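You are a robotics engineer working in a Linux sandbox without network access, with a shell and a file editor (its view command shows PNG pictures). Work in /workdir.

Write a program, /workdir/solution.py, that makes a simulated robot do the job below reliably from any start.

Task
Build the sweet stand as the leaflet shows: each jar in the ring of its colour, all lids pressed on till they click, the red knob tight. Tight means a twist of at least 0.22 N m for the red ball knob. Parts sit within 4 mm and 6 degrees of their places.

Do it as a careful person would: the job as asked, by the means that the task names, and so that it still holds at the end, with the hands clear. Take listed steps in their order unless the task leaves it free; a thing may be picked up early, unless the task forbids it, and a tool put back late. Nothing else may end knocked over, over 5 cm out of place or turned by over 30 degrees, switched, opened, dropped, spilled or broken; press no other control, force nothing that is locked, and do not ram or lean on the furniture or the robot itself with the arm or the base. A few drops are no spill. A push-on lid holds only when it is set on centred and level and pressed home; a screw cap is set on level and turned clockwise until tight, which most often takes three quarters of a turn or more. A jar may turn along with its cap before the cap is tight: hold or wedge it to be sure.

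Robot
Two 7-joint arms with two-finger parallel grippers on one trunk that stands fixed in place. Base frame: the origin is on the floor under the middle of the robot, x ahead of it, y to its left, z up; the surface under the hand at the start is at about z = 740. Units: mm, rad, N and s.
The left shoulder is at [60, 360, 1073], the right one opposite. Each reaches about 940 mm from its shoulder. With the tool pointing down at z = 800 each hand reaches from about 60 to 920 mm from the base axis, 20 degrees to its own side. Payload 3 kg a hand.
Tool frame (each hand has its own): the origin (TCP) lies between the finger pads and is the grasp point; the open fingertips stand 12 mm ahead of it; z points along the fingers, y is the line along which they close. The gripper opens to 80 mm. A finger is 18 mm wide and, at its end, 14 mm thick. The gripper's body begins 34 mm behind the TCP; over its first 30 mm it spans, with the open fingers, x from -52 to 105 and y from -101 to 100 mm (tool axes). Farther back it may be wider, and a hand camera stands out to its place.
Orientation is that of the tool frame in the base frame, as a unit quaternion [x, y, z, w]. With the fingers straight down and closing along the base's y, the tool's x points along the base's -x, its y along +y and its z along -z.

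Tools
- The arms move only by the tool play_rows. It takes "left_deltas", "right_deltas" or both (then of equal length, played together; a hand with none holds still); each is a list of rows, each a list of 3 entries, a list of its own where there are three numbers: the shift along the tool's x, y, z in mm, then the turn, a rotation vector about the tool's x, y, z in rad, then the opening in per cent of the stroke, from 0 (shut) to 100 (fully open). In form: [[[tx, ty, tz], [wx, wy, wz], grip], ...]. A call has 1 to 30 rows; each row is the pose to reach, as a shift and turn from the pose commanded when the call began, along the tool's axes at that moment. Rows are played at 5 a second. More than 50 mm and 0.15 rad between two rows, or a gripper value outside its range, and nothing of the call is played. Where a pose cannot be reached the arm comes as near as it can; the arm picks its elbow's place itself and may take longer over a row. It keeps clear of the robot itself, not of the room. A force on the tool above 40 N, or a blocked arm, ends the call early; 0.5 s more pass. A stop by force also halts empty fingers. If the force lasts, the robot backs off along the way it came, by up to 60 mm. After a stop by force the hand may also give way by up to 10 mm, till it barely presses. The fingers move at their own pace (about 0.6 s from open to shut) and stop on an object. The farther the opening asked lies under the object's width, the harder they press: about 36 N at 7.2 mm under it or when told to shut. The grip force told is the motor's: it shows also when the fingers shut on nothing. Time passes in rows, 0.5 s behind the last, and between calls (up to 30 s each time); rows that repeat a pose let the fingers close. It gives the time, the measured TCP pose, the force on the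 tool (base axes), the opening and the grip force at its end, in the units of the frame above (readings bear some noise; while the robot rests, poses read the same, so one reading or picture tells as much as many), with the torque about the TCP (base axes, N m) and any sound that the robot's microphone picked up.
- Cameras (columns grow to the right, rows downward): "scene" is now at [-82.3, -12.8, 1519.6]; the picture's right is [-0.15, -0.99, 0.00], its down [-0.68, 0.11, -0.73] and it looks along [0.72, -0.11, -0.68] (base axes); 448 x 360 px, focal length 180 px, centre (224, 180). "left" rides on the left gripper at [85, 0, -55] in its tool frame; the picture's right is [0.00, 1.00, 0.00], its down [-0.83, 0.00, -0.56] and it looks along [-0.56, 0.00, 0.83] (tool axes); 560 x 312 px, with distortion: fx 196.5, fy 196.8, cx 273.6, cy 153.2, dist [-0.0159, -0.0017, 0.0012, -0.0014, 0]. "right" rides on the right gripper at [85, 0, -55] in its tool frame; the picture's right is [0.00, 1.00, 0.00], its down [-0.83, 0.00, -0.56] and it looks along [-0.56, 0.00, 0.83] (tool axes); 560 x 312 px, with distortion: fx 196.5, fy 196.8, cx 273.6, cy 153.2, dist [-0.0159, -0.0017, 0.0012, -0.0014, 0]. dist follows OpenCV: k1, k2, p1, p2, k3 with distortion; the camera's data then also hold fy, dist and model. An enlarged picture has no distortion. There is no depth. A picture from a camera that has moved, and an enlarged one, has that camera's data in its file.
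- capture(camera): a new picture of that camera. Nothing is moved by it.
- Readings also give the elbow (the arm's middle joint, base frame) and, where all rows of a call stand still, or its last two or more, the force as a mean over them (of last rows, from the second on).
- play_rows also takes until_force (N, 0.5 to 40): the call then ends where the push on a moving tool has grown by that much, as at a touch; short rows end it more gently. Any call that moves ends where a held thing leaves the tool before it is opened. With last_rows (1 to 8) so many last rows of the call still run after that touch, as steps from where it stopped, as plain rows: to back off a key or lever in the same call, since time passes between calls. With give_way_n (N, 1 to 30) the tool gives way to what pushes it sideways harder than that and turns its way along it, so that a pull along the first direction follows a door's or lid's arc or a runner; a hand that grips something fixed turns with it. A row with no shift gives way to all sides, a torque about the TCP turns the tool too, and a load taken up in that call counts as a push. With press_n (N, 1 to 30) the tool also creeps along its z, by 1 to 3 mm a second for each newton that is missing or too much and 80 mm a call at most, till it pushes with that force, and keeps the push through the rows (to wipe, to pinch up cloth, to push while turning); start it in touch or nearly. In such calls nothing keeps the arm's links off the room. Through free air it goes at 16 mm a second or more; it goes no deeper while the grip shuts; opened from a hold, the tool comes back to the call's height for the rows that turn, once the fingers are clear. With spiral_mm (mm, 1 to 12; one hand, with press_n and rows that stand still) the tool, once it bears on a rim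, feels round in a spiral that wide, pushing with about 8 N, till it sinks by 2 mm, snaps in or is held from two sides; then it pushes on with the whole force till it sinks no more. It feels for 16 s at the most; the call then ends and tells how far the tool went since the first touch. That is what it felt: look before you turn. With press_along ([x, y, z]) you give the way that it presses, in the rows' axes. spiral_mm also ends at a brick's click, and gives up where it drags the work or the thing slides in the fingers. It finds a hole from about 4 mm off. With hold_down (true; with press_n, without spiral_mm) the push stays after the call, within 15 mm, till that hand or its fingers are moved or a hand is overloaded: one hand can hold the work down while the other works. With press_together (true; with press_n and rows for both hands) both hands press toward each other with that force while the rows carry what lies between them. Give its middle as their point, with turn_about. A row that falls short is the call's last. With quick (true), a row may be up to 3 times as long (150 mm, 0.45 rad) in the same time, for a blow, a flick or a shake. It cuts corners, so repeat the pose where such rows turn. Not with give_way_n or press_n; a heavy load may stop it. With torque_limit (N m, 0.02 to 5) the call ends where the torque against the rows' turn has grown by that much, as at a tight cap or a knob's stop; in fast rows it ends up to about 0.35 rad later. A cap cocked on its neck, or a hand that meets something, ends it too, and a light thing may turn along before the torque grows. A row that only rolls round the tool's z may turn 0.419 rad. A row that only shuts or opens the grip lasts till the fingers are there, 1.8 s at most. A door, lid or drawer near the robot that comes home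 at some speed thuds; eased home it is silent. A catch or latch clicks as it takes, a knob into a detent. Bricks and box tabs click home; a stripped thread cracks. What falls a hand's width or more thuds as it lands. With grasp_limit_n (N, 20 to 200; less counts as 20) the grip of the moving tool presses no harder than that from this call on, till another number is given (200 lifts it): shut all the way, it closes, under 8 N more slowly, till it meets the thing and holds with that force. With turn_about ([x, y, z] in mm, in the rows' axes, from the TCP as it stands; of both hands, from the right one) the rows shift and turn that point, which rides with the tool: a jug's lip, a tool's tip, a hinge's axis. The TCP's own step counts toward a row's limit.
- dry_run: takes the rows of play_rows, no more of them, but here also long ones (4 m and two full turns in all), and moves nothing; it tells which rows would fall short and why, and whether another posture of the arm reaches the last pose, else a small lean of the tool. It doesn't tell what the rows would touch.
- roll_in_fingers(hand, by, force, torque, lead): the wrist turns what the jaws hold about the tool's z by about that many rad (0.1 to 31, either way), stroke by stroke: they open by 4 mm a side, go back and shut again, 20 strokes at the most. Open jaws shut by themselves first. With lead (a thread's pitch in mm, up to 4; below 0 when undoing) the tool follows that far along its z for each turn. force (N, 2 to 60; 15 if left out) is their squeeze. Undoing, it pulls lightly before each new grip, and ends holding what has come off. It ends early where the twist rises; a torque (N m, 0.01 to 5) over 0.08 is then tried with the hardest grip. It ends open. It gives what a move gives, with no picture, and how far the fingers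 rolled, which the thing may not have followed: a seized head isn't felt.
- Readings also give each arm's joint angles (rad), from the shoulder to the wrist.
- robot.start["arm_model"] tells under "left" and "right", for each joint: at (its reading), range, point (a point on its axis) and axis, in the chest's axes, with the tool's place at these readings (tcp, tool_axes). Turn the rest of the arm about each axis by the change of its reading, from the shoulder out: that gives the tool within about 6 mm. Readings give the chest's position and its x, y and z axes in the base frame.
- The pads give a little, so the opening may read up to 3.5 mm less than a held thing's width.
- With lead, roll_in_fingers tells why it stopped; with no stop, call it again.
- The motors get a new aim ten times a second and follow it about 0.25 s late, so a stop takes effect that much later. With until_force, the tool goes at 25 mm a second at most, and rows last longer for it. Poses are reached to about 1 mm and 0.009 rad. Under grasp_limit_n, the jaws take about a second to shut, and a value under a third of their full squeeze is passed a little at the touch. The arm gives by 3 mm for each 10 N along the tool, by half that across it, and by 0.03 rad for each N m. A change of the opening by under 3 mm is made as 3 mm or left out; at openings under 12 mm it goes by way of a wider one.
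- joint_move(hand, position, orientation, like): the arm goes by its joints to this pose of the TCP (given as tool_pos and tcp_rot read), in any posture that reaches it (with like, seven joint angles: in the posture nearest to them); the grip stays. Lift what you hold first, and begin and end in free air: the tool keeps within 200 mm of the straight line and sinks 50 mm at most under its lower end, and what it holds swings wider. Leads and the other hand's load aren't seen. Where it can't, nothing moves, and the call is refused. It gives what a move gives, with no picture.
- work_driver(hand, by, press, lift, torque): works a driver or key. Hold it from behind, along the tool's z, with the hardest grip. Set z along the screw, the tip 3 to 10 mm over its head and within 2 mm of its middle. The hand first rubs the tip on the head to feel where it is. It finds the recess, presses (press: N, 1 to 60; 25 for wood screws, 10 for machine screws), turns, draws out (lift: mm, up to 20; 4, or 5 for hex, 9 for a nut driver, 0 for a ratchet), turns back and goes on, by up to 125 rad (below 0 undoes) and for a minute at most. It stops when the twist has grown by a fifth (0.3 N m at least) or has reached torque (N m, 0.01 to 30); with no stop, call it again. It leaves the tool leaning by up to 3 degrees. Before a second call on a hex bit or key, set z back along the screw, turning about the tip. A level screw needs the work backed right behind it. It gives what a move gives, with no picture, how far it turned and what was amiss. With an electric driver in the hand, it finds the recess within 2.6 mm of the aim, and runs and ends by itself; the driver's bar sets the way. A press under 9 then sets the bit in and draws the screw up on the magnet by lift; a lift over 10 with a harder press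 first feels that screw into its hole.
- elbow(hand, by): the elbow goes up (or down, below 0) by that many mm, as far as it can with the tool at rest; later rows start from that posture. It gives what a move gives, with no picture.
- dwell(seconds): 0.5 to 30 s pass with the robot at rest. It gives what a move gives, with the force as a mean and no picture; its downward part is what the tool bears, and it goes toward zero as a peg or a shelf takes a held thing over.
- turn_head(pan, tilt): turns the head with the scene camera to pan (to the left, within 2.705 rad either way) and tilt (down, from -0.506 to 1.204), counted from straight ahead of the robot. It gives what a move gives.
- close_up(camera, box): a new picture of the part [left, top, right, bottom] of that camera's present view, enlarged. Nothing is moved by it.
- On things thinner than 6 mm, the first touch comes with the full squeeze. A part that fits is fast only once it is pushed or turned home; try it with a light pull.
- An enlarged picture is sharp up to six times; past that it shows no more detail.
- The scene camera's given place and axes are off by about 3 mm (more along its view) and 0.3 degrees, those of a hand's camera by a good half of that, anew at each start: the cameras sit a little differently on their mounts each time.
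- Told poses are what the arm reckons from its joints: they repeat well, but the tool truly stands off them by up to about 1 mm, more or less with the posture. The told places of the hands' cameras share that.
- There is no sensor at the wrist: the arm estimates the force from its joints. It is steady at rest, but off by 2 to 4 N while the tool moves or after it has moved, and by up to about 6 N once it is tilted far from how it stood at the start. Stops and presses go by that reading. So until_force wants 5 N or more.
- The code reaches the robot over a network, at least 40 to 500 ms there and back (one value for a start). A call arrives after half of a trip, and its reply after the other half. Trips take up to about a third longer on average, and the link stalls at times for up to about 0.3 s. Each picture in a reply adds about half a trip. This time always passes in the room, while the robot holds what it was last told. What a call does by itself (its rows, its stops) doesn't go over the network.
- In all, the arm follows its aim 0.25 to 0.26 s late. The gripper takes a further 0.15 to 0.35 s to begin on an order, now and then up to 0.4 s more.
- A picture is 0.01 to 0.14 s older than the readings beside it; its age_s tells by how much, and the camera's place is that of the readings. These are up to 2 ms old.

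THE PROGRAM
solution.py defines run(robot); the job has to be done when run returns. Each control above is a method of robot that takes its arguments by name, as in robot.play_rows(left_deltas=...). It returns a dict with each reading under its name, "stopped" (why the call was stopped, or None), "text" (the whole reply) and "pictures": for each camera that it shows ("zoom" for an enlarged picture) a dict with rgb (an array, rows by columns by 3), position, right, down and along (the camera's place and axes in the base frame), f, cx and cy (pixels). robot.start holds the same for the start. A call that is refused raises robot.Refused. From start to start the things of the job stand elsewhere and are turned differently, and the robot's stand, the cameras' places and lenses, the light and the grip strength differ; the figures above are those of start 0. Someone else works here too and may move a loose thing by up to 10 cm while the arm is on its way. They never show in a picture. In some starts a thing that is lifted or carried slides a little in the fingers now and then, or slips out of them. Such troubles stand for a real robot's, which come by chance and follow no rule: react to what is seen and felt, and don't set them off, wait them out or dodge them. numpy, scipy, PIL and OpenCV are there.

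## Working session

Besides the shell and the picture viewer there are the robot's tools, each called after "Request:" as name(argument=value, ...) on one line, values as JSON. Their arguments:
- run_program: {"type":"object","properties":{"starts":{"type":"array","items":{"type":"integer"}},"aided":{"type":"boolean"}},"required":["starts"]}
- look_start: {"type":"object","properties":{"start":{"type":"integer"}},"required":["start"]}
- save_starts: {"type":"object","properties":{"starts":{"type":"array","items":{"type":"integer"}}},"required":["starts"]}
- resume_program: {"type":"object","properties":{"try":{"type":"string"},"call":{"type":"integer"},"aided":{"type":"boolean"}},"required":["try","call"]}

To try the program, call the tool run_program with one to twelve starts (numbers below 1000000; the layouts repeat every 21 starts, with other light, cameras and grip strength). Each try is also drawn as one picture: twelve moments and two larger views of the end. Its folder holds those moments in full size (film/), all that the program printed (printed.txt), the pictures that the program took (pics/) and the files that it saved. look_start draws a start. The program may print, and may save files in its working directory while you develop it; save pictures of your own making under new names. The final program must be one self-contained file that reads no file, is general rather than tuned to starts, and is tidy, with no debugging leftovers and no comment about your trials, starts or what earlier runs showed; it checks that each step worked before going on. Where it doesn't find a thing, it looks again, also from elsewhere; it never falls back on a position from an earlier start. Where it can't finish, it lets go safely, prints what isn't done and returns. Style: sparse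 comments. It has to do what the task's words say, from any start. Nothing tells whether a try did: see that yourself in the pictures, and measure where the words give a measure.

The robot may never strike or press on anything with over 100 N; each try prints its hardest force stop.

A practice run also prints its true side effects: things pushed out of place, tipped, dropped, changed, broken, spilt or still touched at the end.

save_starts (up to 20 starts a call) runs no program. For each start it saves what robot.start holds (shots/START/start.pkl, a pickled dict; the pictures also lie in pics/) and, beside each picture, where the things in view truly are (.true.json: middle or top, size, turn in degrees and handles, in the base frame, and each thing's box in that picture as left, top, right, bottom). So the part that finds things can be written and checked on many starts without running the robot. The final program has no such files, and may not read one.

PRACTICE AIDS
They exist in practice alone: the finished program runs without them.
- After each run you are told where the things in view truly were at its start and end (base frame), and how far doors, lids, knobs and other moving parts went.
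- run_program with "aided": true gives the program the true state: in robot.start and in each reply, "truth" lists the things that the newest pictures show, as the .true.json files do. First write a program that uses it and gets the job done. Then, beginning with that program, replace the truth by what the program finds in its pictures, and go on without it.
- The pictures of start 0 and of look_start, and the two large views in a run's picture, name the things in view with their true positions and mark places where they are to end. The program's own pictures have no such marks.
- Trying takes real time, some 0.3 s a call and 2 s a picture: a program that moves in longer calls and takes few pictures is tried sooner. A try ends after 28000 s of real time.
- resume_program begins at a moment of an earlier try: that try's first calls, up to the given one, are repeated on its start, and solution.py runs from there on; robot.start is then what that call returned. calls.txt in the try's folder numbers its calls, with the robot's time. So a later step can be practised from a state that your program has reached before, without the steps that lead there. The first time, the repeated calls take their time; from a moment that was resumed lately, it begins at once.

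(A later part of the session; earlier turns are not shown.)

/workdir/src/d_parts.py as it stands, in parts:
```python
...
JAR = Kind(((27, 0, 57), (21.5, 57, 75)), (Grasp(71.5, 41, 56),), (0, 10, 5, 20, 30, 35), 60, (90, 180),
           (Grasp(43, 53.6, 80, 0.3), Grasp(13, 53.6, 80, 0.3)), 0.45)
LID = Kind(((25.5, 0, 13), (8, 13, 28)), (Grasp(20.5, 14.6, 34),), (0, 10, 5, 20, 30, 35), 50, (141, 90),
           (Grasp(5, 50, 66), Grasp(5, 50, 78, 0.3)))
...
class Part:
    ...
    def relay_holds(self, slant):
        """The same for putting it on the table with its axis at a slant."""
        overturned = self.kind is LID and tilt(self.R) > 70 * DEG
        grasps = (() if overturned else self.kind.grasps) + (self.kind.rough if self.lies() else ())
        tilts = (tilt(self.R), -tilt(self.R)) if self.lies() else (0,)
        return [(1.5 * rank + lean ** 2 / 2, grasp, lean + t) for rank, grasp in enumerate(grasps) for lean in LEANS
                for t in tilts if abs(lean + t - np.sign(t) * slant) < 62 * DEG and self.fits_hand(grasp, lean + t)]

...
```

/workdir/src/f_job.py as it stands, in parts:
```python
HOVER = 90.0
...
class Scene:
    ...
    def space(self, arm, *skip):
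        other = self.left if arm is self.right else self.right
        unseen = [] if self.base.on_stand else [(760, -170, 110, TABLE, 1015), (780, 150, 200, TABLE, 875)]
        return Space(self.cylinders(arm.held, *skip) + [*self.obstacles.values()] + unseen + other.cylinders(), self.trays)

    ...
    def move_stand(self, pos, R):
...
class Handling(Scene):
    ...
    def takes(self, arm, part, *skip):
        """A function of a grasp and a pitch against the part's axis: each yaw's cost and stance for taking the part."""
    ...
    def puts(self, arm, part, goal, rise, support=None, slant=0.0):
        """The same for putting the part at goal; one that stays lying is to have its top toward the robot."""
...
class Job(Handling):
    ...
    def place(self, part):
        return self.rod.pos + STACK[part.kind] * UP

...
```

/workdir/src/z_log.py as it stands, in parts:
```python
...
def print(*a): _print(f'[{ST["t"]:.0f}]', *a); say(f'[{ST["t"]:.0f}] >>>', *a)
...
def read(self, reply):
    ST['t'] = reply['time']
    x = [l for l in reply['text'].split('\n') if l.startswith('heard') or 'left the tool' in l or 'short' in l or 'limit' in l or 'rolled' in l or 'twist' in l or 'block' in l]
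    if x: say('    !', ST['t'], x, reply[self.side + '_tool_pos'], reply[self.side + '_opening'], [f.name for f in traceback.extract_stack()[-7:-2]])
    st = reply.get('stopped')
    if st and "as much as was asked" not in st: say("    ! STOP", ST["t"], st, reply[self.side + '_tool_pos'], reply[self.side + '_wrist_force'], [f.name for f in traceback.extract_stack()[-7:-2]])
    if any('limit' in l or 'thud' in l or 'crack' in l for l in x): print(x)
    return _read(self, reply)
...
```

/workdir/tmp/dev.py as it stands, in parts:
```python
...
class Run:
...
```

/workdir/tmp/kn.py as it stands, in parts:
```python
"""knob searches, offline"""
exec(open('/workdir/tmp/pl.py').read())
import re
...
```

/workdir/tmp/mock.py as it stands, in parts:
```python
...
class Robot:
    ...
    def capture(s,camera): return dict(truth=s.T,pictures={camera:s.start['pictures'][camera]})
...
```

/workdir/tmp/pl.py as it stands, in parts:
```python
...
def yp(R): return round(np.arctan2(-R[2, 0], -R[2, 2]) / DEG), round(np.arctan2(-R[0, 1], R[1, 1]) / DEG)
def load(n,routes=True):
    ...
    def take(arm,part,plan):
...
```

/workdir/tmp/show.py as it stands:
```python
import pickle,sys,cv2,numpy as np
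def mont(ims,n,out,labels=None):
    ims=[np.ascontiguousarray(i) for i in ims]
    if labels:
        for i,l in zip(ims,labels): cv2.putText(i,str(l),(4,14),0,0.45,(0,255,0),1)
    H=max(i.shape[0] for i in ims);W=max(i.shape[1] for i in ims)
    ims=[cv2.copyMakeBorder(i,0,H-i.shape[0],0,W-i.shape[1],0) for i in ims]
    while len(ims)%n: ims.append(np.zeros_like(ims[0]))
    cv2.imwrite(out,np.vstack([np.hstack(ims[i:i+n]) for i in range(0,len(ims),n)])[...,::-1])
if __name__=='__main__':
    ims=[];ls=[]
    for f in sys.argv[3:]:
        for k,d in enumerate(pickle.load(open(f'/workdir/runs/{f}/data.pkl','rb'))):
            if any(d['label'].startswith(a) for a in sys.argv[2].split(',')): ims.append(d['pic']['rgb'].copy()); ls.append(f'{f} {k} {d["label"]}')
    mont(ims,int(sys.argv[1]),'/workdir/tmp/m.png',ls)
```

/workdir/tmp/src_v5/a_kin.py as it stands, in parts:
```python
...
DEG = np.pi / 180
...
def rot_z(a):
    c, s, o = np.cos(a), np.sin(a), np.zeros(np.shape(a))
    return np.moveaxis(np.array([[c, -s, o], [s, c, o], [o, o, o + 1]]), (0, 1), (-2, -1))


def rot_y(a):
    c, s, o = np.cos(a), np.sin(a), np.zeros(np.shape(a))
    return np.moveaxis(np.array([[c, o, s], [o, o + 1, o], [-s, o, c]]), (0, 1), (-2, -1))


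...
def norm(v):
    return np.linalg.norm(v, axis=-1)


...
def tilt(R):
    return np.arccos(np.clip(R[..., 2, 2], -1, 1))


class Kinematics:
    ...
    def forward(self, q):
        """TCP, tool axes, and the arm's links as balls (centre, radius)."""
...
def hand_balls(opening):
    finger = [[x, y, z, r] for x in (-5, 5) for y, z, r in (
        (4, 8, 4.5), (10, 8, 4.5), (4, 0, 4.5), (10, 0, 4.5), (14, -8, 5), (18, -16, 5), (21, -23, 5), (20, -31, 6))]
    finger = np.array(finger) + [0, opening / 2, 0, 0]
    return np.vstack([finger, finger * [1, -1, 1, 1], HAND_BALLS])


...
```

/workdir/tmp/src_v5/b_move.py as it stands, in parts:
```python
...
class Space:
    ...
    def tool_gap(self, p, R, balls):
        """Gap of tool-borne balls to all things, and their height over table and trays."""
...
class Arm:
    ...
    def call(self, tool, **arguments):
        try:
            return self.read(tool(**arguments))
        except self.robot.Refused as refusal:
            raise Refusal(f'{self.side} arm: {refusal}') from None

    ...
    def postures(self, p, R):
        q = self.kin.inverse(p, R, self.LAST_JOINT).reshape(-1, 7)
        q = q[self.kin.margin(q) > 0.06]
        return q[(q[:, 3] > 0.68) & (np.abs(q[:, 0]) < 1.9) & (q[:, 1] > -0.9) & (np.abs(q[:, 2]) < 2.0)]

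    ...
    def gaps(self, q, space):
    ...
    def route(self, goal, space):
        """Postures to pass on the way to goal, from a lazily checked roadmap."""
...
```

```bash
cd /workdir; ls runs/028_start67 | head -20; grep -n "" runs/028_start67/calls.txt | sed -n 1325,1345p | cut -c1-400; grep -n "\[26[5-9][0-9]\]\|\[27[0-9][0-9]\]" runs/028_start67/log.txt | cut -c1-220 | head -40; cat tmp/dev.py
```

```text
calls.txt
film
film.png
log.pkl
log.txt
pics
printed.txt
solution.py
1325:1325 2669.6 s joint_move
1326:1326 2673.1 s play_rows
1327:1327 2675.2 s joint_move
1328:1328 2677.2 s joint_move
1329:1329 2677.5 s close_up
1330:1330 2679.0 s joint_move
1331:1331 2679.3 s close_up
1332:1332 2680.6 s joint_move
1333:1333 2683.2 s play_rows
1334:1334 2684.9 s play_rows
1335:1335 2687.5 s play_rows
1336:1336 2691.9 s joint_move
1337:1337 2692.2 s close_up
1338:1338 2694.4 s joint_move
1339:1339 2701.3 s play_rows
1340:1340 2702.8 s play_rows
1341:1341 2704.3 s play_rows
1342:1342 2707.1 s play_rows
1343:1343 2709.4 s joint_move
1344:1344 2711.6 s joint_move
1345:1345 2714.3 s joint_move
550:  [2664] seek ('knob', array([620.5, -60. , 758. ]), '->', array([638.9, -57.9, 752.5]), 65, 0.72, 149) cpu 1.4
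551:  [2664] search ('knob', array([638.9, -57.9, 752.5]), 65, None) cpu 1.4
552:  [2664] relay ('knob', 0, True, array([638.9, -57.9, 752.5])) cpu 9.6
553:  [2670] plan ('knob', [620.0, -60.0, 740.0], (16, (0, -5), (0, -50))) cpu 0.6
554:  [2670] plan ('knob', [639.0, -58.0, 753.0], (16, (10, 0), (-55, -160))) cpu 0.2
555:  [2670] plan ('knob', [639.0, -58.0, 753.0], (16, (10, 0), (-55, 145))) cpu 0.2
558:  [2692] take ('left', 'knob', 31.9) cpu 0.2
566:  [2703] sink 728 9.1 force [-0.6  1.6 -0.2] cpu 0.0
567:  [2722] seek ('knob', array([619.7, -60.4, 758. ]), '->', array([638.8, -53.3, 748.4]), 67, 0.81, 156) cpu 1.4
568:  [2722] search ('knob', array([638.8, -53.3, 748.4]), 67, None) cpu 1.4
569:  [2722] relay ('knob', 0, True, array([638.8, -53.3, 748.4])) cpu 3.1
570:  [2727] plan ('knob', [620.0, -60.0, 740.0], (16, (0, -5), (0, -50))) cpu 0.5
571:  [2727] plan ('knob', [639.0, -53.0, 748.0], (16, (-40, -155), (27, -45))) cpu 3.1
572:  [2727] plan ('knob', [639.0, -53.0, 748.0], (16, (-40, -155), (27, 10))) cpu 3.1
575:  [2761] take ('left', 'knob', 31.6) cpu 0.6
583:  [2768] sink 728 12.7 force [ 0.6 -0.5  0.4] cpu 0.0
584:  [2786] seek ('knob', array([620. , -60.6, 758.2]), '->', array([639.5, -58.3, 753.5]), 67, 0.74, 150) cpu 1.3
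585:  [2786] search ('knob', array([639.5, -58.3, 753.5]), 67, None) cpu 1.3
586:  [2786] relay ('knob', 0, True, array([639.5, -58.3, 753.5])) cpu 9.4
587:  [2792] plan ('knob', [620.0, -60.0, 740.0], (16, (0, -5), (0, -50))) cpu 0.5
588:  [2792] plan ('knob', [639.0, -58.0, 754.0], (16, (10, 0), (-57, -160))) cpu 0.2
589:  [2792] plan ('knob', [639.0, -58.0, 754.0], (16, (10, 0), (-57, 145))) cpu 0.2
import pickle,sys,time,glob
sys.path.insert(0,'/workdir/tmp')
from show import mont
for _f in sorted(glob.glob('/workdir/src/[a-e]_*.py')): exec(compile(open(_f).read(),_f,'exec'))
from scipy.optimize import least_squares
cv2.setNumThreads(1)
np.set_printoptions(precision=2,suppress=True,linewidth=170)
def loadrun(n): return pickle.load(open(f'/workdir/runs/{n}/data.pkl','rb'))
def overlay(pic,view,items,sc=1,blockers=()):
    im=cv2.resize(pic['rgb'],None,fx=sc,fy=sc,interpolation=cv2.INTER_CUBIC)
    im=np.clip(im*min(3,110/np.median(im)),0,255).astype(np.uint8)
    for outline,pos,R in items:
        for u in view.edges(outline,pos,R,blockers)[1]:
            cv2.circle(im,tuple((((u+.5)*sc-.5)*16).round().astype(int).tolist()),12,(0,255,0),-1,cv2.LINE_AA,4)
    return im
def tfind(T,name): return [t for t in T if name in t['name']]
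def tpos(t): return np.array([*t['centre'][:2],t['foot_top_z'][0]])
def bundle(pics,things,m0=np.zeros(6),free_f=False,iters=(6,4,3,2.5,2.5),blockers=()):
    """things: list of [outline,pos,yaw]; returns mount, f scale, things"""
    x=np.r_[m0*[1,1,1,1000,1000,1000],0,np.concatenate([np.r_[p,y/DEG] for _,p,y in things])]
    V=[View(p,m0) for p in pics]
    def setv(x):
        for v,p in zip(V,pics):
            A=np.array([p[k] for k in ('right','down','along')]).T
            v.eye=p['position']+A@x[:3]; v.axes=A@Rotation.from_rotvec(x[3:6]/1000).as_matrix(); v.f=p['f']*(1+x[6]/1000)
    for reach in iters:
        setv(x); obs=[]
        for v in V:
            for k,(o,_,_) in enumerate(things):
                pos,R=x[7+4*k:10+4*k],rot_z(x[10+4*k]*DEG)
                P,u,n,mix=v.edges(o,pos,R,blockers)
                if len(P)<10: continue
                off,sure=v.offsets(u,n,mix,reach); obs.append((v,k,(P-pos)@R,u+off[:,None]*n,n,np.sqrt(sure)))
        def res(x):
            setv(x)
            return np.concatenate([((v.project(x[7+4*k:10+4*k]+L@rot_z(x[10+4*k]*DEG).T)-u)*n).sum(1)*w for v,k,L,u,n,w in obs]+[x[:3]/5,x[3:6]/5,[x[6]*(.1 if free_f else 100)]])
        r=least_squares(res,x,loss='cauchy',f_scale=.2*reach); x=r.x
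    return x,np.median(abs(r.fun))

def mounts(D):
    out={}
    for d in D:
        if d['label']=='open': out[d['side']]=mount_from(d['pic'])[0]
    return out
class Run:
    def __init__(s,n):
        s.name=n; s.log=pickle.load(open(f'/workdir/runs/{n}/log.pkl','rb')); s.pics={d['n']:d for d in s.log if d['k']=='pic'}
        s.files=sorted(glob.glob(f'/workdir/runs/{n}/pics/*zoom.png'),key=lambda f:int(f.split('/')[-1].split('_')[0])); s.files=s.files[len(s.files)-len(s.pics):] if len(s.files)>len(s.pics) else s.files
        s.matches=[d for d in s.log if d['k']=='match' and d['by'] not in('refine','mount_from')]
    def pic(s,n): return dict(s.pics[n]['cam'],rgb=cv2.imread(s.files[n-1])[...,::-1].copy())
    def view(s,n):
        d=s.pics[n]; v=View(s.pic(n),d['mount']); v.cover_hand(d['opening']); return v
def part_of(name):
    k={'base':BASE,'upper tier':TIER,'long sleeve':LONG,'short sleeve':SHORT,'lid':LID,'knob':KNOB,'rod':ROD}.get(name,JAR)
    return Part(name,k,name.split()[0] if k is JAR else None)
```

```bash
cd /workdir; export OPENBLAS_NUM_THREADS=1; cat tmp/pl.py | head -80; sed -n 553,566p runs/028_start67/log.txt | cut -c1-250
```

```text
"""planning only, whole job, from surveyed states"""
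exec(open('/workdir/tmp/off.py').read())
def yp(R): return round(np.arctan2(-R[2, 0], -R[2, 2]) / DEG), round(np.arctan2(-R[0, 1], R[1, 1]) / DEG)
def load(n,routes=True):
    f=glob.glob(f'/workdir/runs/02[34]_start{42+n}/state.pkl')[0]; S=pickle.load(open(f,'rb'))
    job=Job(Stub(n)); job.trace=[]
    for i,p in enumerate(job.parts): p.pos,p.R=S['parts'][i]
    job.base.on_stand=job.rod.on_stand=True; job.trays=[Tray(*t) for t in S['trays']]; job.obstacles=S['obstacles']
    def setq(arm,q): arm.q=np.array(q); arm.p,arm.R=arm.kin.forward(q)[:2]
    for arm in job.arms:
        arm.swing=lambda q,arm=arm:setq(arm,q)
        if not routes: arm.route=lambda goal,space,arm=arm:[arm.q,goal]
        setq(arm,arm.nearest(np.array(PARKING[arm.side]),attitude(0.,0.),arm.q)); arm.parked=True
    def take(arm,part,plan):
        job.call_on(arm); arm.opening=plan.grasp.opening; job.come_over(arm,plan.take)
        axis = plan.take.R.T @ part.R[:, 2]
        axes = Rotation.align_vectors([axis * [1, 0, 1]], [axis])[0].as_matrix() @ plan.take.R.T @ part.R
        foot=PAD+plan.take.R.T@(part.pos-part.grip_point(plan.height))*[1,0,1]
        arm.hold(part,foot,axes); arm.opening=plan.grasp.width; part.on_stand=False
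        job.trace.append(f'{arm.side[0]} {part.name} h{plan.grasp.height} {yp(plan.take.R)}>{yp(plan.put.R)} c{plan.cost:.1f}'); job.last=plan
        try: job.come_over(arm,plan.put)
        except Trouble: arm.hold(None); raise
    def set_down(arm,spot,R):
        p=arm.held; R=R@arm.axes; t=tilt(R)/DEG; az=np.arctan2(R[1,2],R[0,2]); arm.hold(None); arm.opening+=10
        t=min((0,*p.kind.rests),key=lambda r:abs(r-t)) if t>60 else 0
        p.R=rot_z(az)@rot_y(t*DEG) if t else rot_z(heading(R)); p.pos=p.foot_over(spot,p.R[:,2]); p.on_stand=False
        job.trace[-1]+=f' @{spot[:2].astype(int).tolist()}'+(f' t{t} az{az/DEG:.0f}' if t else '')
    job.take,job.set_down,job.search=take,set_down,lambda p:None
    return job
def steps(job):
    lower,upper=([job.jars[c] for c in r] for r in (LOWER,UPPER))
    return [('jar',j) for j in lower[:3]]+[('draw',job.knob)]+[('jar',j) for j in lower[3:]]+[('lid',j) for j in lower]+[('rod',p) for p in (job.long,job.tier,job.short,job.knob)]+[('jar',j) for j in upper]+[('lid',j) for j in upper]
def goal(job,what,p):
    if what=='jar': return [p],(job.base if p.colour in LOWER else job.tier).ring(p.colour),None
    if what=='rod': return [p],job.place(p),None
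    lids=sorted([l for l in job.lids if not l.fitted],key=lambda l:-norm(l.pos-job.right.kin.shoulder))
    return [l for l in lids if l.lies() and l.misses<2] or lids,p.pos+LID_SEAT*UP,p
def do(job,what,p,tries=4):
    if what=='draw': return job.draw_in(p)
    for k in range(tries):
        c,seat,sup=goal(job,what,p)
        try: job.fetch(c,seat,sup)
        except Trouble as e: job.trace.append(f'!! {e}'); continue
        q=job.right.held; job.right.hold(None); job.right.opening+=10; q.pos,q.R,q.on_stand,q.fitted=seat,job.base.R,True,True
        return True
    job.trace.append(f'FAILED {what} {p.name}')
if sys.argv[0].endswith('pl.py'):
    for n in map(int,sys.argv[1:]):
        job=load(n); t0=time.time()
        for what,p in steps(job): do(job,what,p)
        print(n,f'{time.time()-t0:.0f}s',[t for t in job.trace if '@' in t or ' c' not in t or float(t.split(' c')[-1].split()[0])>2],flush=True)
  [2670] plan ('knob', [620.0, -60.0, 740.0], (16, (0, -5), (0, -50))) cpu 0.6
  [2670] plan ('knob', [639.0, -58.0, 753.0], (16, (10, 0), (-55, -160))) cpu 0.2
  [2670] plan ('knob', [639.0, -58.0, 753.0], (16, (10, 0), (-55, 145))) cpu 0.2
    #336 locate knob share 0.90 moved [-0.8 -1.9 -0. ] tilt 64.6 
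    #337 locate knob share 0.72 moved [-0.3  0.3 -0.5] tilt 64.6 
  [2692] take ('left', 'knob', 31.9) cpu 0.2
    #338 check_hold knob share 0.47 moved [ 0.  0. -0.] tilt 0.0 
    #338 check_hold knob share 0.51 moved [0.6 0.2 0.1] tilt 0.0 
    #338 check_hold knob share 0.48 moved [1.1 0.4 0.2] tilt 0.0 
    #338 check_hold knob share 0.34 moved [0.5 0.2 0.1] tilt 0.0 
    #338 check_hold knob share 0.32 moved [1.1 0.4 0. ] tilt 0.0 
    #338 check_hold knob share 0.19 moved [0.6 0.2 0. ] tilt 0.0 
    #338 check_hold knob share 0.26 moved [0.6 0.2 0.1] tilt 0.0 
  [2703] sink 728 9.1 force [-0.6  1.6 -0.2] cpu 0.0
```

```bash
cd /workdir; export OPENBLAS_NUM_THREADS=1; cat > tmp/q1.py <<'E'
import sys; sys.path.insert(0,'/workdir/tmp')
from dev import *
r=Run('028_start67')
for n,d in r.pics.items():
    if 2670<d['t']<2825:
        t=[x for x in d['truth'] if 'upper tier' in x['name']]
        R=d['R']
        print(n,d['t'],d['side'],d['p'],round(np.arctan2(-R[2,0],-R[2,2])/DEG),round(np.arctan2(-R[0,1],R[1,1])/DEG),d['opening'],d['held'],t and (t[0]['centre'],t[0]['yaw'],t[0]['tilt'],t[0]['foot_top_z']),d['by'][-3:])
E
python3 tmp/q1.py
```

```text
336 2677.2 left [620.3 -57.8 856.6] 10 0 49.9 None ([767.0, -152.0, 921.0], -90.0, 0, [901.0, 941.0]) ['take', 'reach_round', 'look']
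337 2679.0 left [620.2 -59.7 801.1] 10 0 49.9 None ([767.0, -152.0, 921.0], -90.0, 0, [901.0, 941.0]) ['take', 'reach_round', 'look']
338 2691.9 left [615.8 -61.7 852.7] -55 -160 31.9 knob ([768.0, -153.0, 921.0], -49.0, 0, [901.0, 941.0]) ['set_down', 'look_at_hold', 'look']
339 2716.3 right [561.2   4.8 911.8] -16 80 12.1 None ([768.0, -153.0, 921.0], -49.0, 0, [901.0, 941.0]) ['seek', 'inspect', 'look']
340 2718.9 right [601.7  39.3 902.6] -25 140 12.1 None ([768.0, -153.0, 921.0], -49.0, 0, [901.0, 941.0]) ['seek', 'inspect', 'look']
341 2721.9 right [629.2 -44.6 930. ] -2 100 12.1 None ([768.0, -153.0, 921.0], -49.0, 0, [901.0, 941.0]) ['seek', 'inspect', 'look']
342 2742.8 left [620.8 -61.5 849.6] -40 -155 49.9 None ([768.0, -153.0, 921.0], -49.0, 0, [901.0, 941.0]) ['take', 'reach_round', 'look']
343 2744.6 left [619.9 -63.8 793.9] -40 -155 49.9 None ([768.0, -153.0, 921.0], -49.0, 0, [901.0, 941.0]) ['take', 'reach_round', 'look']
344 2761.1 left [617.9 -58.4 853. ] 27 -45 31.6 knob ([768.0, -153.0, 921.0], -49.0, 0, [901.0, 941.0]) ['set_down', 'look_at_hold', 'look']
345 2781.2 right [561.3   4.  911.9] -16 80 12.1 None ([768.0, -153.0, 921.0], -49.0, 0, [901.0, 941.0]) ['seek', 'inspect', 'look']
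346 2783.8 right [603.   39.4 903.5] -25 140 12.1 None ([768.0, -153.0, 921.0], -49.0, 0, [901.0, 941.0]) ['seek', 'inspect', 'look']
347 2786.1 right [630.1 -45.  929.8] -2 100 12.1 None ([768.0, -153.0, 921.0], -49.0, 0, [901.0, 941.0]) ['seek', 'inspect', 'look']
348 2799.9 left [620.7 -57.6 857.5] 10 0 49.6 None ([768.0, -153.0, 921.0], -49.0, 0, [901.0, 941.0]) ['take', 'reach_round', 'look']
349 2801.8 left [619.6 -60.2 801.2] 10 0 49.6 None ([768.0, -153.0, 921.0], -49.0, 0, [901.0, 941.0]) ['take', 'reach_round', 'look']
350 2815.9 left [615.5 -62.1 852.8] -57 -160 32.2 knob ([768.0, -153.0, 921.0], -4.0, 0, [901.0, 941.0]) ['set_down', 'look_at_hold', 'look']
```

```bash
cd /workdir; export OPENBLAS_NUM_THREADS=1; cat tmp/off.py | head -40; cat > tmp/q2.py <<'E'
import sys
exec(open('/workdir/tmp/pl.py').read())
job=load(67%21)
arm=job.left
for p in job.parts:
    if p.kind in (JAR,LID) : p.pos=None
job.move_stand(np.array([767.,-152,740]),job.base.R)
for p in (job.long,job.tier,job.short): p.pos=job.place(p); p.on_stand=True
k=job.knob; k.pos=np.array([638.9,-57.9,752.5]); k.R=rot_z(np.pi)@rot_y(65*DEG)
holds=k.relay_holds(0.0)
plan=job.plan(k,holds,job.takes(arm,k),job.puts(arm,k,np.array([620.,-60,740]),HOVER))
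print(yp(plan.take.R),yp(plan.put.R),plan.take.posture.round(2).tolist(),plan.put.posture.round(2).tolist())
arm.q=plan.take.posture; arm.p,arm.R=arm.kin.forward(arm.q)[:2]; arm.opening=32
qs=np.linspace(plan.take.posture,plan.put.posture,21)
g,p=arm.gaps(qs,job.space(arm,k))
for q,a,b in zip(qs,g,p): print(round(a,1),b,yp(arm.kin.forward(q)[1]))
print([q.round(2).tolist() for q in arm.route(plan.put.posture,job.space(arm,k))])
print(arm.kin.limits.tolist())
E
python3 tmp/q2.py
```

```text
"""offline scene from a run's first survey"""
exec(open('/workdir/tmp/dev.py').read())
exec(compile(open('/workdir/src/f_job.py').read(),'/workdir/src/f_job.py','exec'))
class Stub:
    class Refused(Exception): pass
    def __init__(s,n): s.start=pickle.load(open(f'/workdir/shots/{n%21%20}/start.pkl','rb'))
def scene(run,first=None):
    r=Run(run); job=Job(Stub(int(run.split('start')[1])))
    ks=[k for k,d in r.pics.items() if 'overview' in d['by']]
    ks=ks[:9] if first is None else [k for k in ks if k>=first][:9]
    job.overview=lambda spread:[View(r.pic(k),r.pics[k]['mount']) for k in ks]
    def park(arm):
        p,R=np.array(PARKING[arm.side]),attitude(0.,0.); arm.q=arm.nearest(p,R,arm.q); arm.p,arm.R=p*1.,R; arm.parked=True
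    job.park=park
    for a in job.arms: park(a)
    job.survey()
    return r,job
def advance(job,stage):
    """puts parts on the stand: 1 jars, 2 lids, 3 long, 4 tier, 5 short, 6 knob, 7 upper jars"""
    b=job.base
    def on(p,pos): p.pos,p.on_stand,p.fitted=pos,True,True
    lids=sorted(job.lids,key=lambda l:-norm(l.pos-job.right.kin.shoulder))
    for c,l in zip(LOWER,lids):
        if stage>=1: on(job.jars[c],b.ring(c))
        if stage>=2: on(l,b.ring(c)+LID_SEAT*UP)
    for s,p in ((3,job.long),(4,job.tier),(5,job.short),(6,job.knob)):
        if stage>=s: on(p,b.pos+STACK[p.kind]*UP); p.R=b.R
    if stage>=7:
        for c in UPPER: on(job.jars[c],job.tier.ring(c))
import json
def rawpic(run,n):
    f=f'/workdir/runs/{run}/pics/{n:03d}_zoom'
    d=json.load(open(f+'.json')); d={k:(np.array(v) if isinstance(v,list) else v) for k,v in d.items()}
    d['rgb']=cv2.imread(f+'.png')[...,::-1].copy(); return d
def scene2(run,ks=None):
    job=Job(Stub(int(run.split('start')[1])))
    ns=sorted(int(f.split('/')[-1].split('_')[0]) for f in glob.glob(f'/workdir/runs/{run}/pics/*zoom.png'))
    m=[mount_from(rawpic(run,n))[0] for n in ns[:2]]
    ks=ks or ns[2:11]
    job.overview=lambda spread:[View(rawpic(run,k),m[i>=4]) for i,k in enumerate(ks)]
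(10, 0) (-55, -160) [0.79, 0.67, -0.15, 1.72, -0.03, 0.62, 0.7] [1.55, 0.98, -0.92, 1.84, -0.61, 0.38, -1.22]
44.9 [620.35 -57.9  856.57] (10, 0)
45.3 [619.13 -55.17 847.62] (11, -7)
47.0 [618.07 -52.51 839.56] (11, -14)
50.9 [617.18 -49.96 832.41] (11, -22)
55.1 [616.48 -47.55 826.18] (10, -29)
57.2 [615.96 -45.35 820.88] (8, -37)
54.7 [615.62 -43.38 816.52] (6, -45)
50.5 [615.44 -41.7  813.11] (3, -53)
47.3 [615.42 -40.35 810.64] (-1, -62)
44.8 [615.53 -39.36 809.13] (-5, -71)
42.9 [615.75 -38.79 808.56] (-10, -80)
34.0 [616.04 -38.66 808.93] (-16, -90)
27.6 [616.38 -39.01 810.24] (-22, -99)
24.5 [616.73 -39.87 812.47] (-27, -109)
24.1 [617.04 -41.27 815.61] (-33, -118)
22.6 [617.27 -43.21 819.65] (-38, -126)
22.3 [617.37 -45.73 824.58] (-42, -134)
25.6 [617.28 -48.84 830.37] (-46, -141)
32.1 [616.96 -52.53 837.01] (-50, -148)
41.2 [616.35 -56.81 844.48] (-53, -154)
51.9 [615.38 -61.68 852.76] (-55, -160)
[[0.79, 0.67, -0.15, 1.72, -0.03, 0.62, 0.7], [1.55, 0.98, -0.92, 1.84, -0.61, 0.38, -1.22]]
[[-2.86234, 2.86234], [-1.72788, 1.72788], [-2.86234, 2.86234], [0.10472, 3.03687], [-2.86234, 2.86234], [-0.57596, 3.12414], [-3.64774, 2.07694]]
```

```bash
cd /workdir; export OPENBLAS_NUM_THREADS=1; cat >> tmp/q2.py <<'E'
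from scipy.spatial.transform import Slerp
P,Rr=arm.kin.forward(np.array([plan.take.posture,plan.put.posture]))[:2]
t=np.linspace(0,1,21); Rs=Slerp([0,1],Rotation.from_matrix(Rr))(t).as_matrix(); ps=P[0]+t[:,None]*(P[1]-P[0])
print('slerp',job.space(arm,k).tool_gap(ps,Rs,hand_balls(32))[0].round(1))
print('joint R, straight p',job.space(arm,k).tool_gap(ps,arm.kin.forward(qs)[1],hand_balls(32))[0].round(1))
E
python3 tmp/q2.py | tail -4; ls runs/028_start67/film; cat runs/028_start67/film/*.json 2>/dev/null | head -30; ls exp*.py; sed -n 1,60p exp3.py
```

```text
[[0.79, 0.67, -0.15, 1.72, -0.03, 0.62, 0.7], [1.55, 0.98, -0.92, 1.84, -0.61, 0.38, -1.22]]
[[-2.86234, 2.86234], [-1.72788, 1.72788], [-2.86234, 2.86234], [0.10472, 3.03687], [-2.86234, 2.86234], [-0.57596, 3.12414], [-3.64774, 2.07694]]
slerp [44.9 40.7 38.2 37.5 37.7 36.2 36.3 38.2 41.  29.1 18.7 10.3  4.   0.9  3.6  8.9 12.8 19.4 28.3 39.2 51.9]
joint R, straight p [44.9 42.9 42.3 43.3 44.8 44.5 45.5 47.9 50.3 39.6 30.3 22.9 17.1 13.3 12.6 16.3 19.4 23.5 31.2 40.5 51.9]
00_0s.png
01_76s.png
02_137s.png
03_273s.png
04_522s.png
05_718s.png
06_998s.png
07_1232s.png
08_1691s.png
09_2312s.png
10_2570s.png
11_2907s.png
exp1.py
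exp2.py
exp3.py

import pickle
CAM=np.array([85.,0,-55])
def run(robot):
    L,R=Arm(robot,'left'),Arm(robot,'right'); data=[]
    def snap(arm,label,box):
        o=robot.close_up(camera=arm.side,box=box)
        data.append(dict(label=label,side=arm.side,p=arm.p,R=arm.R,q=arm.q,opening=arm.opening,pic=o['pictures']['zoom'],truth=o.get('truth')))
    T=robot.capture(camera='scene')['truth']; data.append(dict(label='truth',truth=T,start={k:{a:b for a,b in v.items() if a!='rgb'} for k,v in robot.start['pictures'].items()}))
    B=np.array([t for t in T if t['name'].startswith('sweet')][0]['centre'][:2])
    def space(arm): return Space([(750,-170,60,740,1012),(850,250,100,740,880)]+(L if arm is R else R).cylinders(),890)
    def goto(arm,p,Rm):
        q=arm.postures(p,Rm); sp=space(arm)
        if not len(q): print('unreachable',arm.side,p); return False
        c=arm.strain(q,sp)+0.05*norm(q-arm.q); arm.travel(q[c.argmin()],sp); return True
    def park(arm): goto(arm,np.array([430,300 if arm is L else -480,1080.]),attitude(0.,0.))
    for a in (L,R): snap(a,'open',[134,156,414,312])
    z=[[0,0,0],[0,0,0],0]; o=robot.play_rows(left_deltas=[z]*2,right_deltas=[z]*2); L.read(o); R.read(o)
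    for a in (L,R): snap(a,'shut',[194,197,354,286])
    z=[[0,0,0],[0,0,0],100]; o=robot.play_rows(left_deltas=[z]*2,right_deltas=[z]*2); L.read(o); R.read(o)
    park(R)
    for arm,eyes in ((L,[(660,330,180),(800,230,180),(660,120,180),(790,30,170)]),(R,[(660,-560,180),(800,-440,180),(660,-310,180),(790,-130,-170),(640,-50,-170)])):
        for x,y,yaw in eyes:
            Rm=attitude(yaw*DEG,-24*DEG)
            if goto(arm,np.array([x,y,1180.])-Rm@CAM,Rm): snap(arm,'survey',[82,0,466,214])
        if arm is L: park(L)
    for yaw,pitch,d in ((120,-10,330),(50,0,330),(-10,5,300),(-70,0,330),(-130,-10,330)):
        Rm=attitude(yaw*DEG,pitch*DEG); ax=Rm@np.array([-np.sin(24*DEG),0,np.cos(24*DEG)])
        if goto(R,np.r_[B,790]-ax*(d+40)-Rm@CAM,Rm): snap(R,'base',[134,40,414,196])
    pickle.dump(data,open('data.pkl','wb'))
```

```bash
cd /workdir; cat src/a_kin.py src/b_move.py > solution.py; cat >> solution.py <<'E'
np.set_printoptions(precision=2,suppress=True,linewidth=170)
def run(robot):
    st=robot.start
    if 'arm_model' not in st:
        print('no arm model', list(st)); 
    arm=Arm(robot,'left'); arm.grip=0.0
    def tier():
        T=robot.capture(camera='scene')['truth']; t=[x for x in T if 'upper tier' in x['name']]
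        return t and (t[0]['centre'],t[0]['yaw'])
    a=arm.q.copy(); b=np.array([1.55, 0.98, -0.92, 1.84, -0.61, 0.38, -1.22])
    print(a,tier())
    def go(q):
        p,R=arm.kin.forward(q)[:2]
        r=arm.call(robot.joint_move,hand='left',position=p.tolist(),like=q.tolist(),orientation=Rotation.from_matrix(R).as_quat().tolist())
        return r
    for q in np.linspace(a,b,11)[1:]:
        r=go(q); print(r['time'],arm.q-q,arm.p,arm.force,tier())
    for q in np.linspace(b,a,6)[1:]:
        r=go(q); print(r['time'],arm.q-q,arm.p,arm.force,tier())
    r=go(b); print(r['text']); print(arm.q-b,tier())
    r=go(a); print(r['time'],arm.q-a,tier())
E
```

```text
(no output)
```

Request:
resume_program(try="028_start67", call=1335, aided=true)

```text
start 67: the program ran to its end; ended at 2727 s after 35 calls; force stops 0; side effects: ss knob is still touched; picture: runs/029_start67/film.png
truly, at the start (base frame, mm): sweet stand base middle [767.0, -153.0, 874.0], turned -90.0 degrees; red sweet jar middle [730.0, 197.0, 781.0], turned 109.0 degrees; yellow sweet jar middle [623.0, 118.0, 781.0], turned 28.0 degrees; green sweet jar middle [827.0, 188.0, 781.0], turned 58.0 degrees; blue sweet jar middle [618.0, 270.0, 781.0], turned 14.0 degrees; orange sweet jar middle [625.0, 42.0, 781.0], turned 90.0 degrees; pink sweet jar middle [746.0, 63.0, 781.0], turned -73.0 degrees; purple sweet jar middle [620.0, 194.0, 781.0], turned -111.0 degrees; white sweet jar middle [728.0, 273.0, 781.0], turned 177.0 degrees; long spacer sleeve middle [838.0, 277.0, 806.0], turned 2.0 degrees; short spacer sleeve middle [843.0, 125.0, 774.0], turned 2.0 degrees; upper tier middle [771.0, -507.0, 764.0], turned -88.0 degrees; jar lid middle [583.0, -343.0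, 758.0], turned 2.0 degrees; jar lid middle [663.0, -340.0, 758.0], turned 2.0 degrees; jar lid middle [743.0, -337.0, 758.0], turned 2.0 degrees; jar lid middle [823.0, -334.0, 758.0], turned 2.0 degrees
truly, at the end (base frame, mm): sweet stand base middle [768.0, -153.0, 874.0], turned -90.0 degrees; red sweet jar middle [693.0, -153.0, 813.0], turned 80.0 degrees; yellow sweet jar middle [745.0, -225.0, 813.0], turned -12.0 degrees; green sweet jar middle [830.0, -196.0, 814.0], turned 88.0 degrees; blue sweet jar middle [830.0, -108.0, 814.0], turned -116.0 degrees; orange sweet jar middle [744.0, -80.0, 813.0], turned 120.0 degrees; pink sweet jar middle [746.0, 63.0, 781.0], turned -73.0 degrees; purple sweet jar middle [620.0, 194.0, 781.0], turned -111.0 degrees; white sweet jar middle [728.0, 273.0, 781.0], turned 177.0 degrees; long spacer sleeve middle [768.0, -152.0, 838.0], turned -52.0 degrees; short spacer sleeve middle [768.0, -153.0, 971.0], turned -45.0 degrees; upper tier middle [767.0, -153.0, 921.0], turned -112.0 degrees; jar lid middle [583.0, -343.0, 758.0], turned 2.0 degrees; jar lid middle [830.0, -108.0, 856.0], turned -43.0 degrees; jar lid middle [745.0, -225.0, 856.0], turned -9.0 degrees; jar lid middle [830.0, -196.0, 856.0], turned 32.0 degrees
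152.0, 921.0], -90.0)
2693.0 [-0.01 -0.    0.01 -0.   -0.02  0.01  0.01] [612.2 -43.6 809.4] [ 1.1  1.4 -0.9] ([767.0, -152.0, 921.0], -90.0)
2694.9 [-0.02 -0.    0.02 -0.   -0.02  0.01  0.01] [612.4 -38.8 801.4] [-0.9 -0.9  0.1] ([767.0, -152.0, 921.0], -90.0)
2696.7 [-0.02 -0.    0.02 -0.   -0.03  0.    0.02] [613.5 -36.9 799. ] [-0.9  1.7 -0.9] ([767.0, -152.0, 921.0], -90.0)
2698.5 [-0.02 -0.    0.02 -0.01 -0.03  0.01  0.02] [614.7 -36.5 800.7] [ 0.   1.3 -0.7] ([767.0, -152.0, 921.0], -90.0)
2700.3 [-0.02 -0.01  0.02 -0.   -0.04  0.    0.03] [616.9 -37.1 807.9] [-0.1  0.4 -0.8] ([767.0, -152.0, 921.0], -90.0)
2702.2 [-0.02 -0.01  0.02 -0.01 -0.04  0.01  0.03] [617.8 -42.7 818.4] [-0.4  0.8 -0.9] ([767.0, -152.0, 921.0], -90.0)
2704.0 [-0.02 -0.01  0.02 -0.   -0.04  0.01  0.02] [619.  -49.9 834.2] [0.7 3.2 0. ] ([767.0, -152.0, 921.0], -90.0)
2705.8 [-0.02 -0.02  0.02 -0.01 -0.05  0.01  0.02] [618.7 -60.2 854.8] [-1.1  4.4 -1.8] ([767.0, -152.0, 921.0], -90.0)
2707.9 [-0.02 -0.01  0.02 -0.   -0.04  0.01  0.02] [617.7 -43.  818.8] [-1.2  2.8  0.3] ([767.0, -152.0, 921.0], -90.0)
2710.0 [-0.02 -0.01  0.02 -0.   -0.03  0.01  0.02] [615.2 -35.4 801.2] [ 1.9  0.7 -0.7] ([767.0, -152.0, 921.0], -90.0)
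2712.1 [-0.02 -0.    0.02 -0.01 -0.03  0.01  0.02] [612.3 -39.6 801.1] [-0.2  3.7 -0.7] ([767.0, -152.0, 921.0], -90.0)
2714.2 [-0.01  0.    0.01 -0.01 -0.01  0.01 -0.  ] [613.8 -48.3 820.6] [ 0.3 -0.7 -2. ] ([767.0, -152.0, 921.0], -90.0)
2716.3 [-0.  0.  0. -0.  0.  0. -0.] [619.  -59.4 857.2] [-1.  -0.2 -1.5] ([767.0, -152.0, 921.0], -90.0)
time: 2721.2
left_tool_pos: [618.1, -60.8, 855.1]
left_tcp_rot: [0.871, 0.16, 0.457, -0.082]
left_wrist_force: [-0.6, 2.3, -1.3]
left_wrist_torque: [-0.38, -0.27, -0.2]
left_opening: 31.9
left_finger_force: 34.0
left_joint angles: [1.529, 0.962, -0.895, 1.831, -0.654, 0.401, -1.19]
left_elbow: [135.8, 74.0, 1211.7]
right_tool_pos: [429.8, -479.5, 1079.8]
right_tcp_rot: [-0.258, 0.966, 0.001, 0.0]
right_wrist_force: [-0.6, -0.5, -0.8]
right_wrist_torque: [-0.09, -0.04, -0.04]
right_opening: 12.1
right_finger_force: 0.0
right_joint angles: [-0.166, -0.501, -0.136, 2.543, -0.072, 1.098, -0.775]
right_elbow: [-20.9, -358.0, 1389.1]
chest position: [-0.0, -0.1, 1072.8]
chest axes: [[1.0, 0.0, 0.0001], [0.0, 1.0, 0.0], [-0.0001, 0.0, 1.0]]
head pan, tilt: [-0.084, 0.74]
[-0.02 -0.02  0.03 -0.01 -0.04  0.02  0.03] ([768.0, -153.0, 921.0], -53.0)
2726.1 [ 0.    0.    0.    0.    0.   -0.01 -0.01] ([767.0, -153.0, 921.0], -112.0)
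```

```bash
cd /workdir; python3 - <<'E'
s=open('solution.py').read()
i=s.index("    for q in np.linspace(a,b,11)")
s=s[:i]+'''    def sag(a,b):
        p=arm.kin.forward(np.linspace(a,b,21))[0]; return round(min(p[0,2],p[-1,2])-p[:,2].min())
    T=[robot.dwell(seconds=0.5)['time']]
    for f in (0.5,1,0.5,0,0.8,0,0.9,0,0.94,0.06,1,0.1,0):
        q=a+f*(b-a); s=sag(arm.q,q); d=abs(q-arm.q).max(); t0=robot.dwell(seconds=0.5)['time']
        r=go(q); print(f,'sag',s,'dq %.2f dt %.1f'%(d,r['time']-t0),tier())
'''
open('solution.py','w').write(s)
E
```

```text
(no output)
```

Request:
resume_program(try="028_start67", call=1335, aided=true)

```text
start 67: the program ran to its end; ended at 2756 s after 41 calls; force stops 0; side effects: ss knob is still touched; picture: runs/030_start67/film.png
truly, at the start (base frame, mm): sweet stand base middle [767.0, -153.0, 874.0], turned -90.0 degrees; red sweet jar middle [730.0, 197.0, 781.0], turned 109.0 degrees; yellow sweet jar middle [623.0, 118.0, 781.0], turned 28.0 degrees; green sweet jar middle [827.0, 188.0, 781.0], turned 58.0 degrees; blue sweet jar middle [618.0, 270.0, 781.0], turned 14.0 degrees; orange sweet jar middle [625.0, 42.0, 781.0], turned 90.0 degrees; pink sweet jar middle [746.0, 63.0, 781.0], turned -73.0 degrees; purple sweet jar middle [620.0, 194.0, 781.0], turned -111.0 degrees; white sweet jar middle [728.0, 273.0, 781.0], turned 177.0 degrees; long spacer sleeve middle [838.0, 277.0, 806.0], turned 2.0 degrees; short spacer sleeve middle [843.0, 125.0, 774.0], turned 2.0 degrees; upper tier middle [771.0, -507.0, 764.0], turned -88.0 degrees; jar lid middle [583.0, -343.0, 758.0], turned 2.0 degrees; jar lid middle [663.0, -340.0, 758.0], turned 2.0 degrees; jar lid middle [743.0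, -337.0, 758.0], turned 2.0 degrees; jar lid middle [823.0, -334.0, 758.0], turned 2.0 degrees
truly, at the end (base frame, mm): sweet stand base middle [767.0, -153.0, 874.0], turned -90.0 degrees; red sweet jar middle [692.0, -152.0, 813.0], turned 80.0 degrees; yellow sweet jar middle [745.0, -224.0, 813.0], turned -12.0 degrees; green sweet jar middle [830.0, -196.0, 814.0], turned 88.0 degrees; orange sweet jar middle [744.0, -79.0, 813.0], turned 120.0 degrees; pink sweet jar middle [746.0, 63.0, 781.0], turned -73.0 degrees; purple sweet jar middle [620.0, 194.0, 781.0], turned -111.0 degrees; white sweet jar middle [728.0, 273.0, 781.0], turned 177.0 degrees; short spacer sleeve middle [767.0, -152.0, 971.0], turned 20.0 degrees; upper tier middle [767.0, -152.0, 921.0], turned -46.0 degrees; jar lid middle [583.0, -343.0, 758.0], turned 2.0 degrees; jar lid middle [745.0, -224.0, 856.0], turned -9.0 degrees; jar lid middle [830.0, -196.0, 856.0], turned 32.0 degrees; jar lid middle [586.0, -419.0, 758.0], turned 2.0 degrees; jar lid middle [589.0, -495.0, 758.0], turned 2.0 degrees; jar lid middle [692.0, -152.0, 856.0], turned 37.0 degrees
[ 0.7   0.66 -0.05  1.72 -0.13  0.63  0.77] ([767.0, -152.0, 921.0], -90.0)
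0.5 sag 0 dq 0.99 dt 2.4 ([767.0, -152.0, 921.0], -90.0)
1 sag 0 dq 1.02 dt 2.6 ([767.0, -152.0, 921.0], -90.0)
0.5 sag 0 dq 0.98 dt 2.6 ([767.0, -152.0, 921.0], -90.0)
0 sag 0 dq 0.98 dt 2.4 ([767.0, -152.0, 921.0], -90.0)
0.8 sag 20 dq 1.59 dt 3.5 ([767.0, -152.0, 921.0], -90.0)
0 sag 17 dq 1.57 dt 3.5 ([767.0, -152.0, 921.0], -90.0)
0.9 sag 36 dq 1.79 dt 3.9 ([767.0, -152.0, 921.0], -90.0)
0 sag 33 dq 1.77 dt 4.0 ([767.0, -152.0, 921.0], -90.0)
0.94 sag 42 dq 1.86 dt 4.1 ([768.0, -152.0, 921.0], -68.0)
0.06 sag 40 dq 1.72 dt 3.9 ([768.0, -152.0, 921.0], -68.0)
1 sag 45 dq 1.86 dt 4.4 ([767.0, -152.0, 921.0], -46.0)
0.1 sag 35 dq 1.76 dt 4.1 ([767.0, -152.0, 921.0], -46.0)
0 sag 0 dq 0.20 dt 1.3 ([767.0, -152.0, 921.0], -46.0)
```

```bash
cd /workdir; export OPENBLAS_NUM_THREADS=1; cp -r src tmp/src_v6; python3 tmp/pt.py <<'E'
@@ src/b_move.py
<<<<
            gap = np.where(tilt(R @ self.axes) < max(12 * DEG, tilt(self.R @ self.axes) + 8 * DEG), gap, -50)
        return gap, p
====
            gap = np.where(tilt(R @ self.axes) < max(12 * DEG, tilt(self.R @ self.axes) + 8 * DEG), gap, -50)
        return gap
>>>>
<<<<
        end_gap, end_p = self.gaps(ends, space)
        end_R = self.kin.forward(ends)[1]
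====
        end_gap, (end_p, end_R, _, _) = self.gaps(ends, space), self.kin.forward(ends)
>>>>
<<<<
            gap, p = self.gaps(q, space)
            return (gap - np.minimum((end_gap - 2.5 + 0.12 * norm(p[..., None, :] - end_p)).min(-1), 20)).min()
====
            p, R, _, _ = self.kin.forward(q[..., None, :])
            moved = np.maximum(norm(p - end_p), 70 * norm(R[..., 1] - end_R[..., 1]))
            return (self.gaps(q, space) - np.minimum((end_gap - 2.5 + 0.12 * moved).min(-1), 20)).min()
>>>>
<<<<
    def travel(self, goal, space):
        path = self.route(goal, space)
====
    def travel(self, goal, space):
        """Follows the route in legs that bow little, since the robot bends those that sag."""
        path = self.route(goal, space)
>>>>
<<<<
            length = norm(np.diff(self.kin.forward(np.array([a, b]))[0], axis=0))[0]
            n = int(max(length / 300, np.abs(b - a)[:6].max() / 1.2)) + 1
====
            track = self.kin.forward(np.linspace(a, b, 9))[0]
            bow = norm(track - np.linspace(track[0], track[-1], 9)).max()
            n = int(max(norm(track[-1] - track[0]) / 300, np.abs(b - a)[:6].max() / 1.2, np.sqrt(bow / 28))) + 1
>>>>
@@ src/f_job.py
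<<<<
arm.gaps(postures[i], space)[0] > 10
====
arm.gaps(postures[i], space) > 10
>>>>
E
grep -n "gaps(" src/*.py tmp/*.py | grep -v src_v; (python3 tmp/pl.py 0 1 2 3 4 5 6 7 8 9 10 > tmp/o1.txt 2>&1 &  python3 tmp/pl.py 11 12 13 14 15 16 17 18 19 20 > tmp/o2.txt 2>&1; wait); cat tmp/o1.txt tmp/o2.txt | cut -c1-420
```

```text
src/b_move.py:201:    def gaps(self, q, space):
src/b_move.py:214:        end_gap, end_p = self.gaps(ends, space)
src/b_move.py:222:            gap, p = self.gaps(q, space)
src/f_job.py:54:            if np.isfinite(cost[i]) and arm.gaps(postures[i], space)[0] > 10:
tmp/pl2.py:10:        g,p=self.gaps(np.array([self.q,goal]),space)
tmp/q2.py:15:g,p=arm.gaps(qs,job.space(arm,k))
Still running in the background as job /tmp/bash_jobs.1000/d244cf664853 (pid 4787).Traceback (most recent call last):
  File "/workdir/tmp/pt.py", line 6, in <module>
    s=files.get(path) or open(path).read()
                         ~~~~^^^^^^
FileNotFoundError: [Errno 2] No such file or directory: '/workdir/src/src/b_move.py'
```

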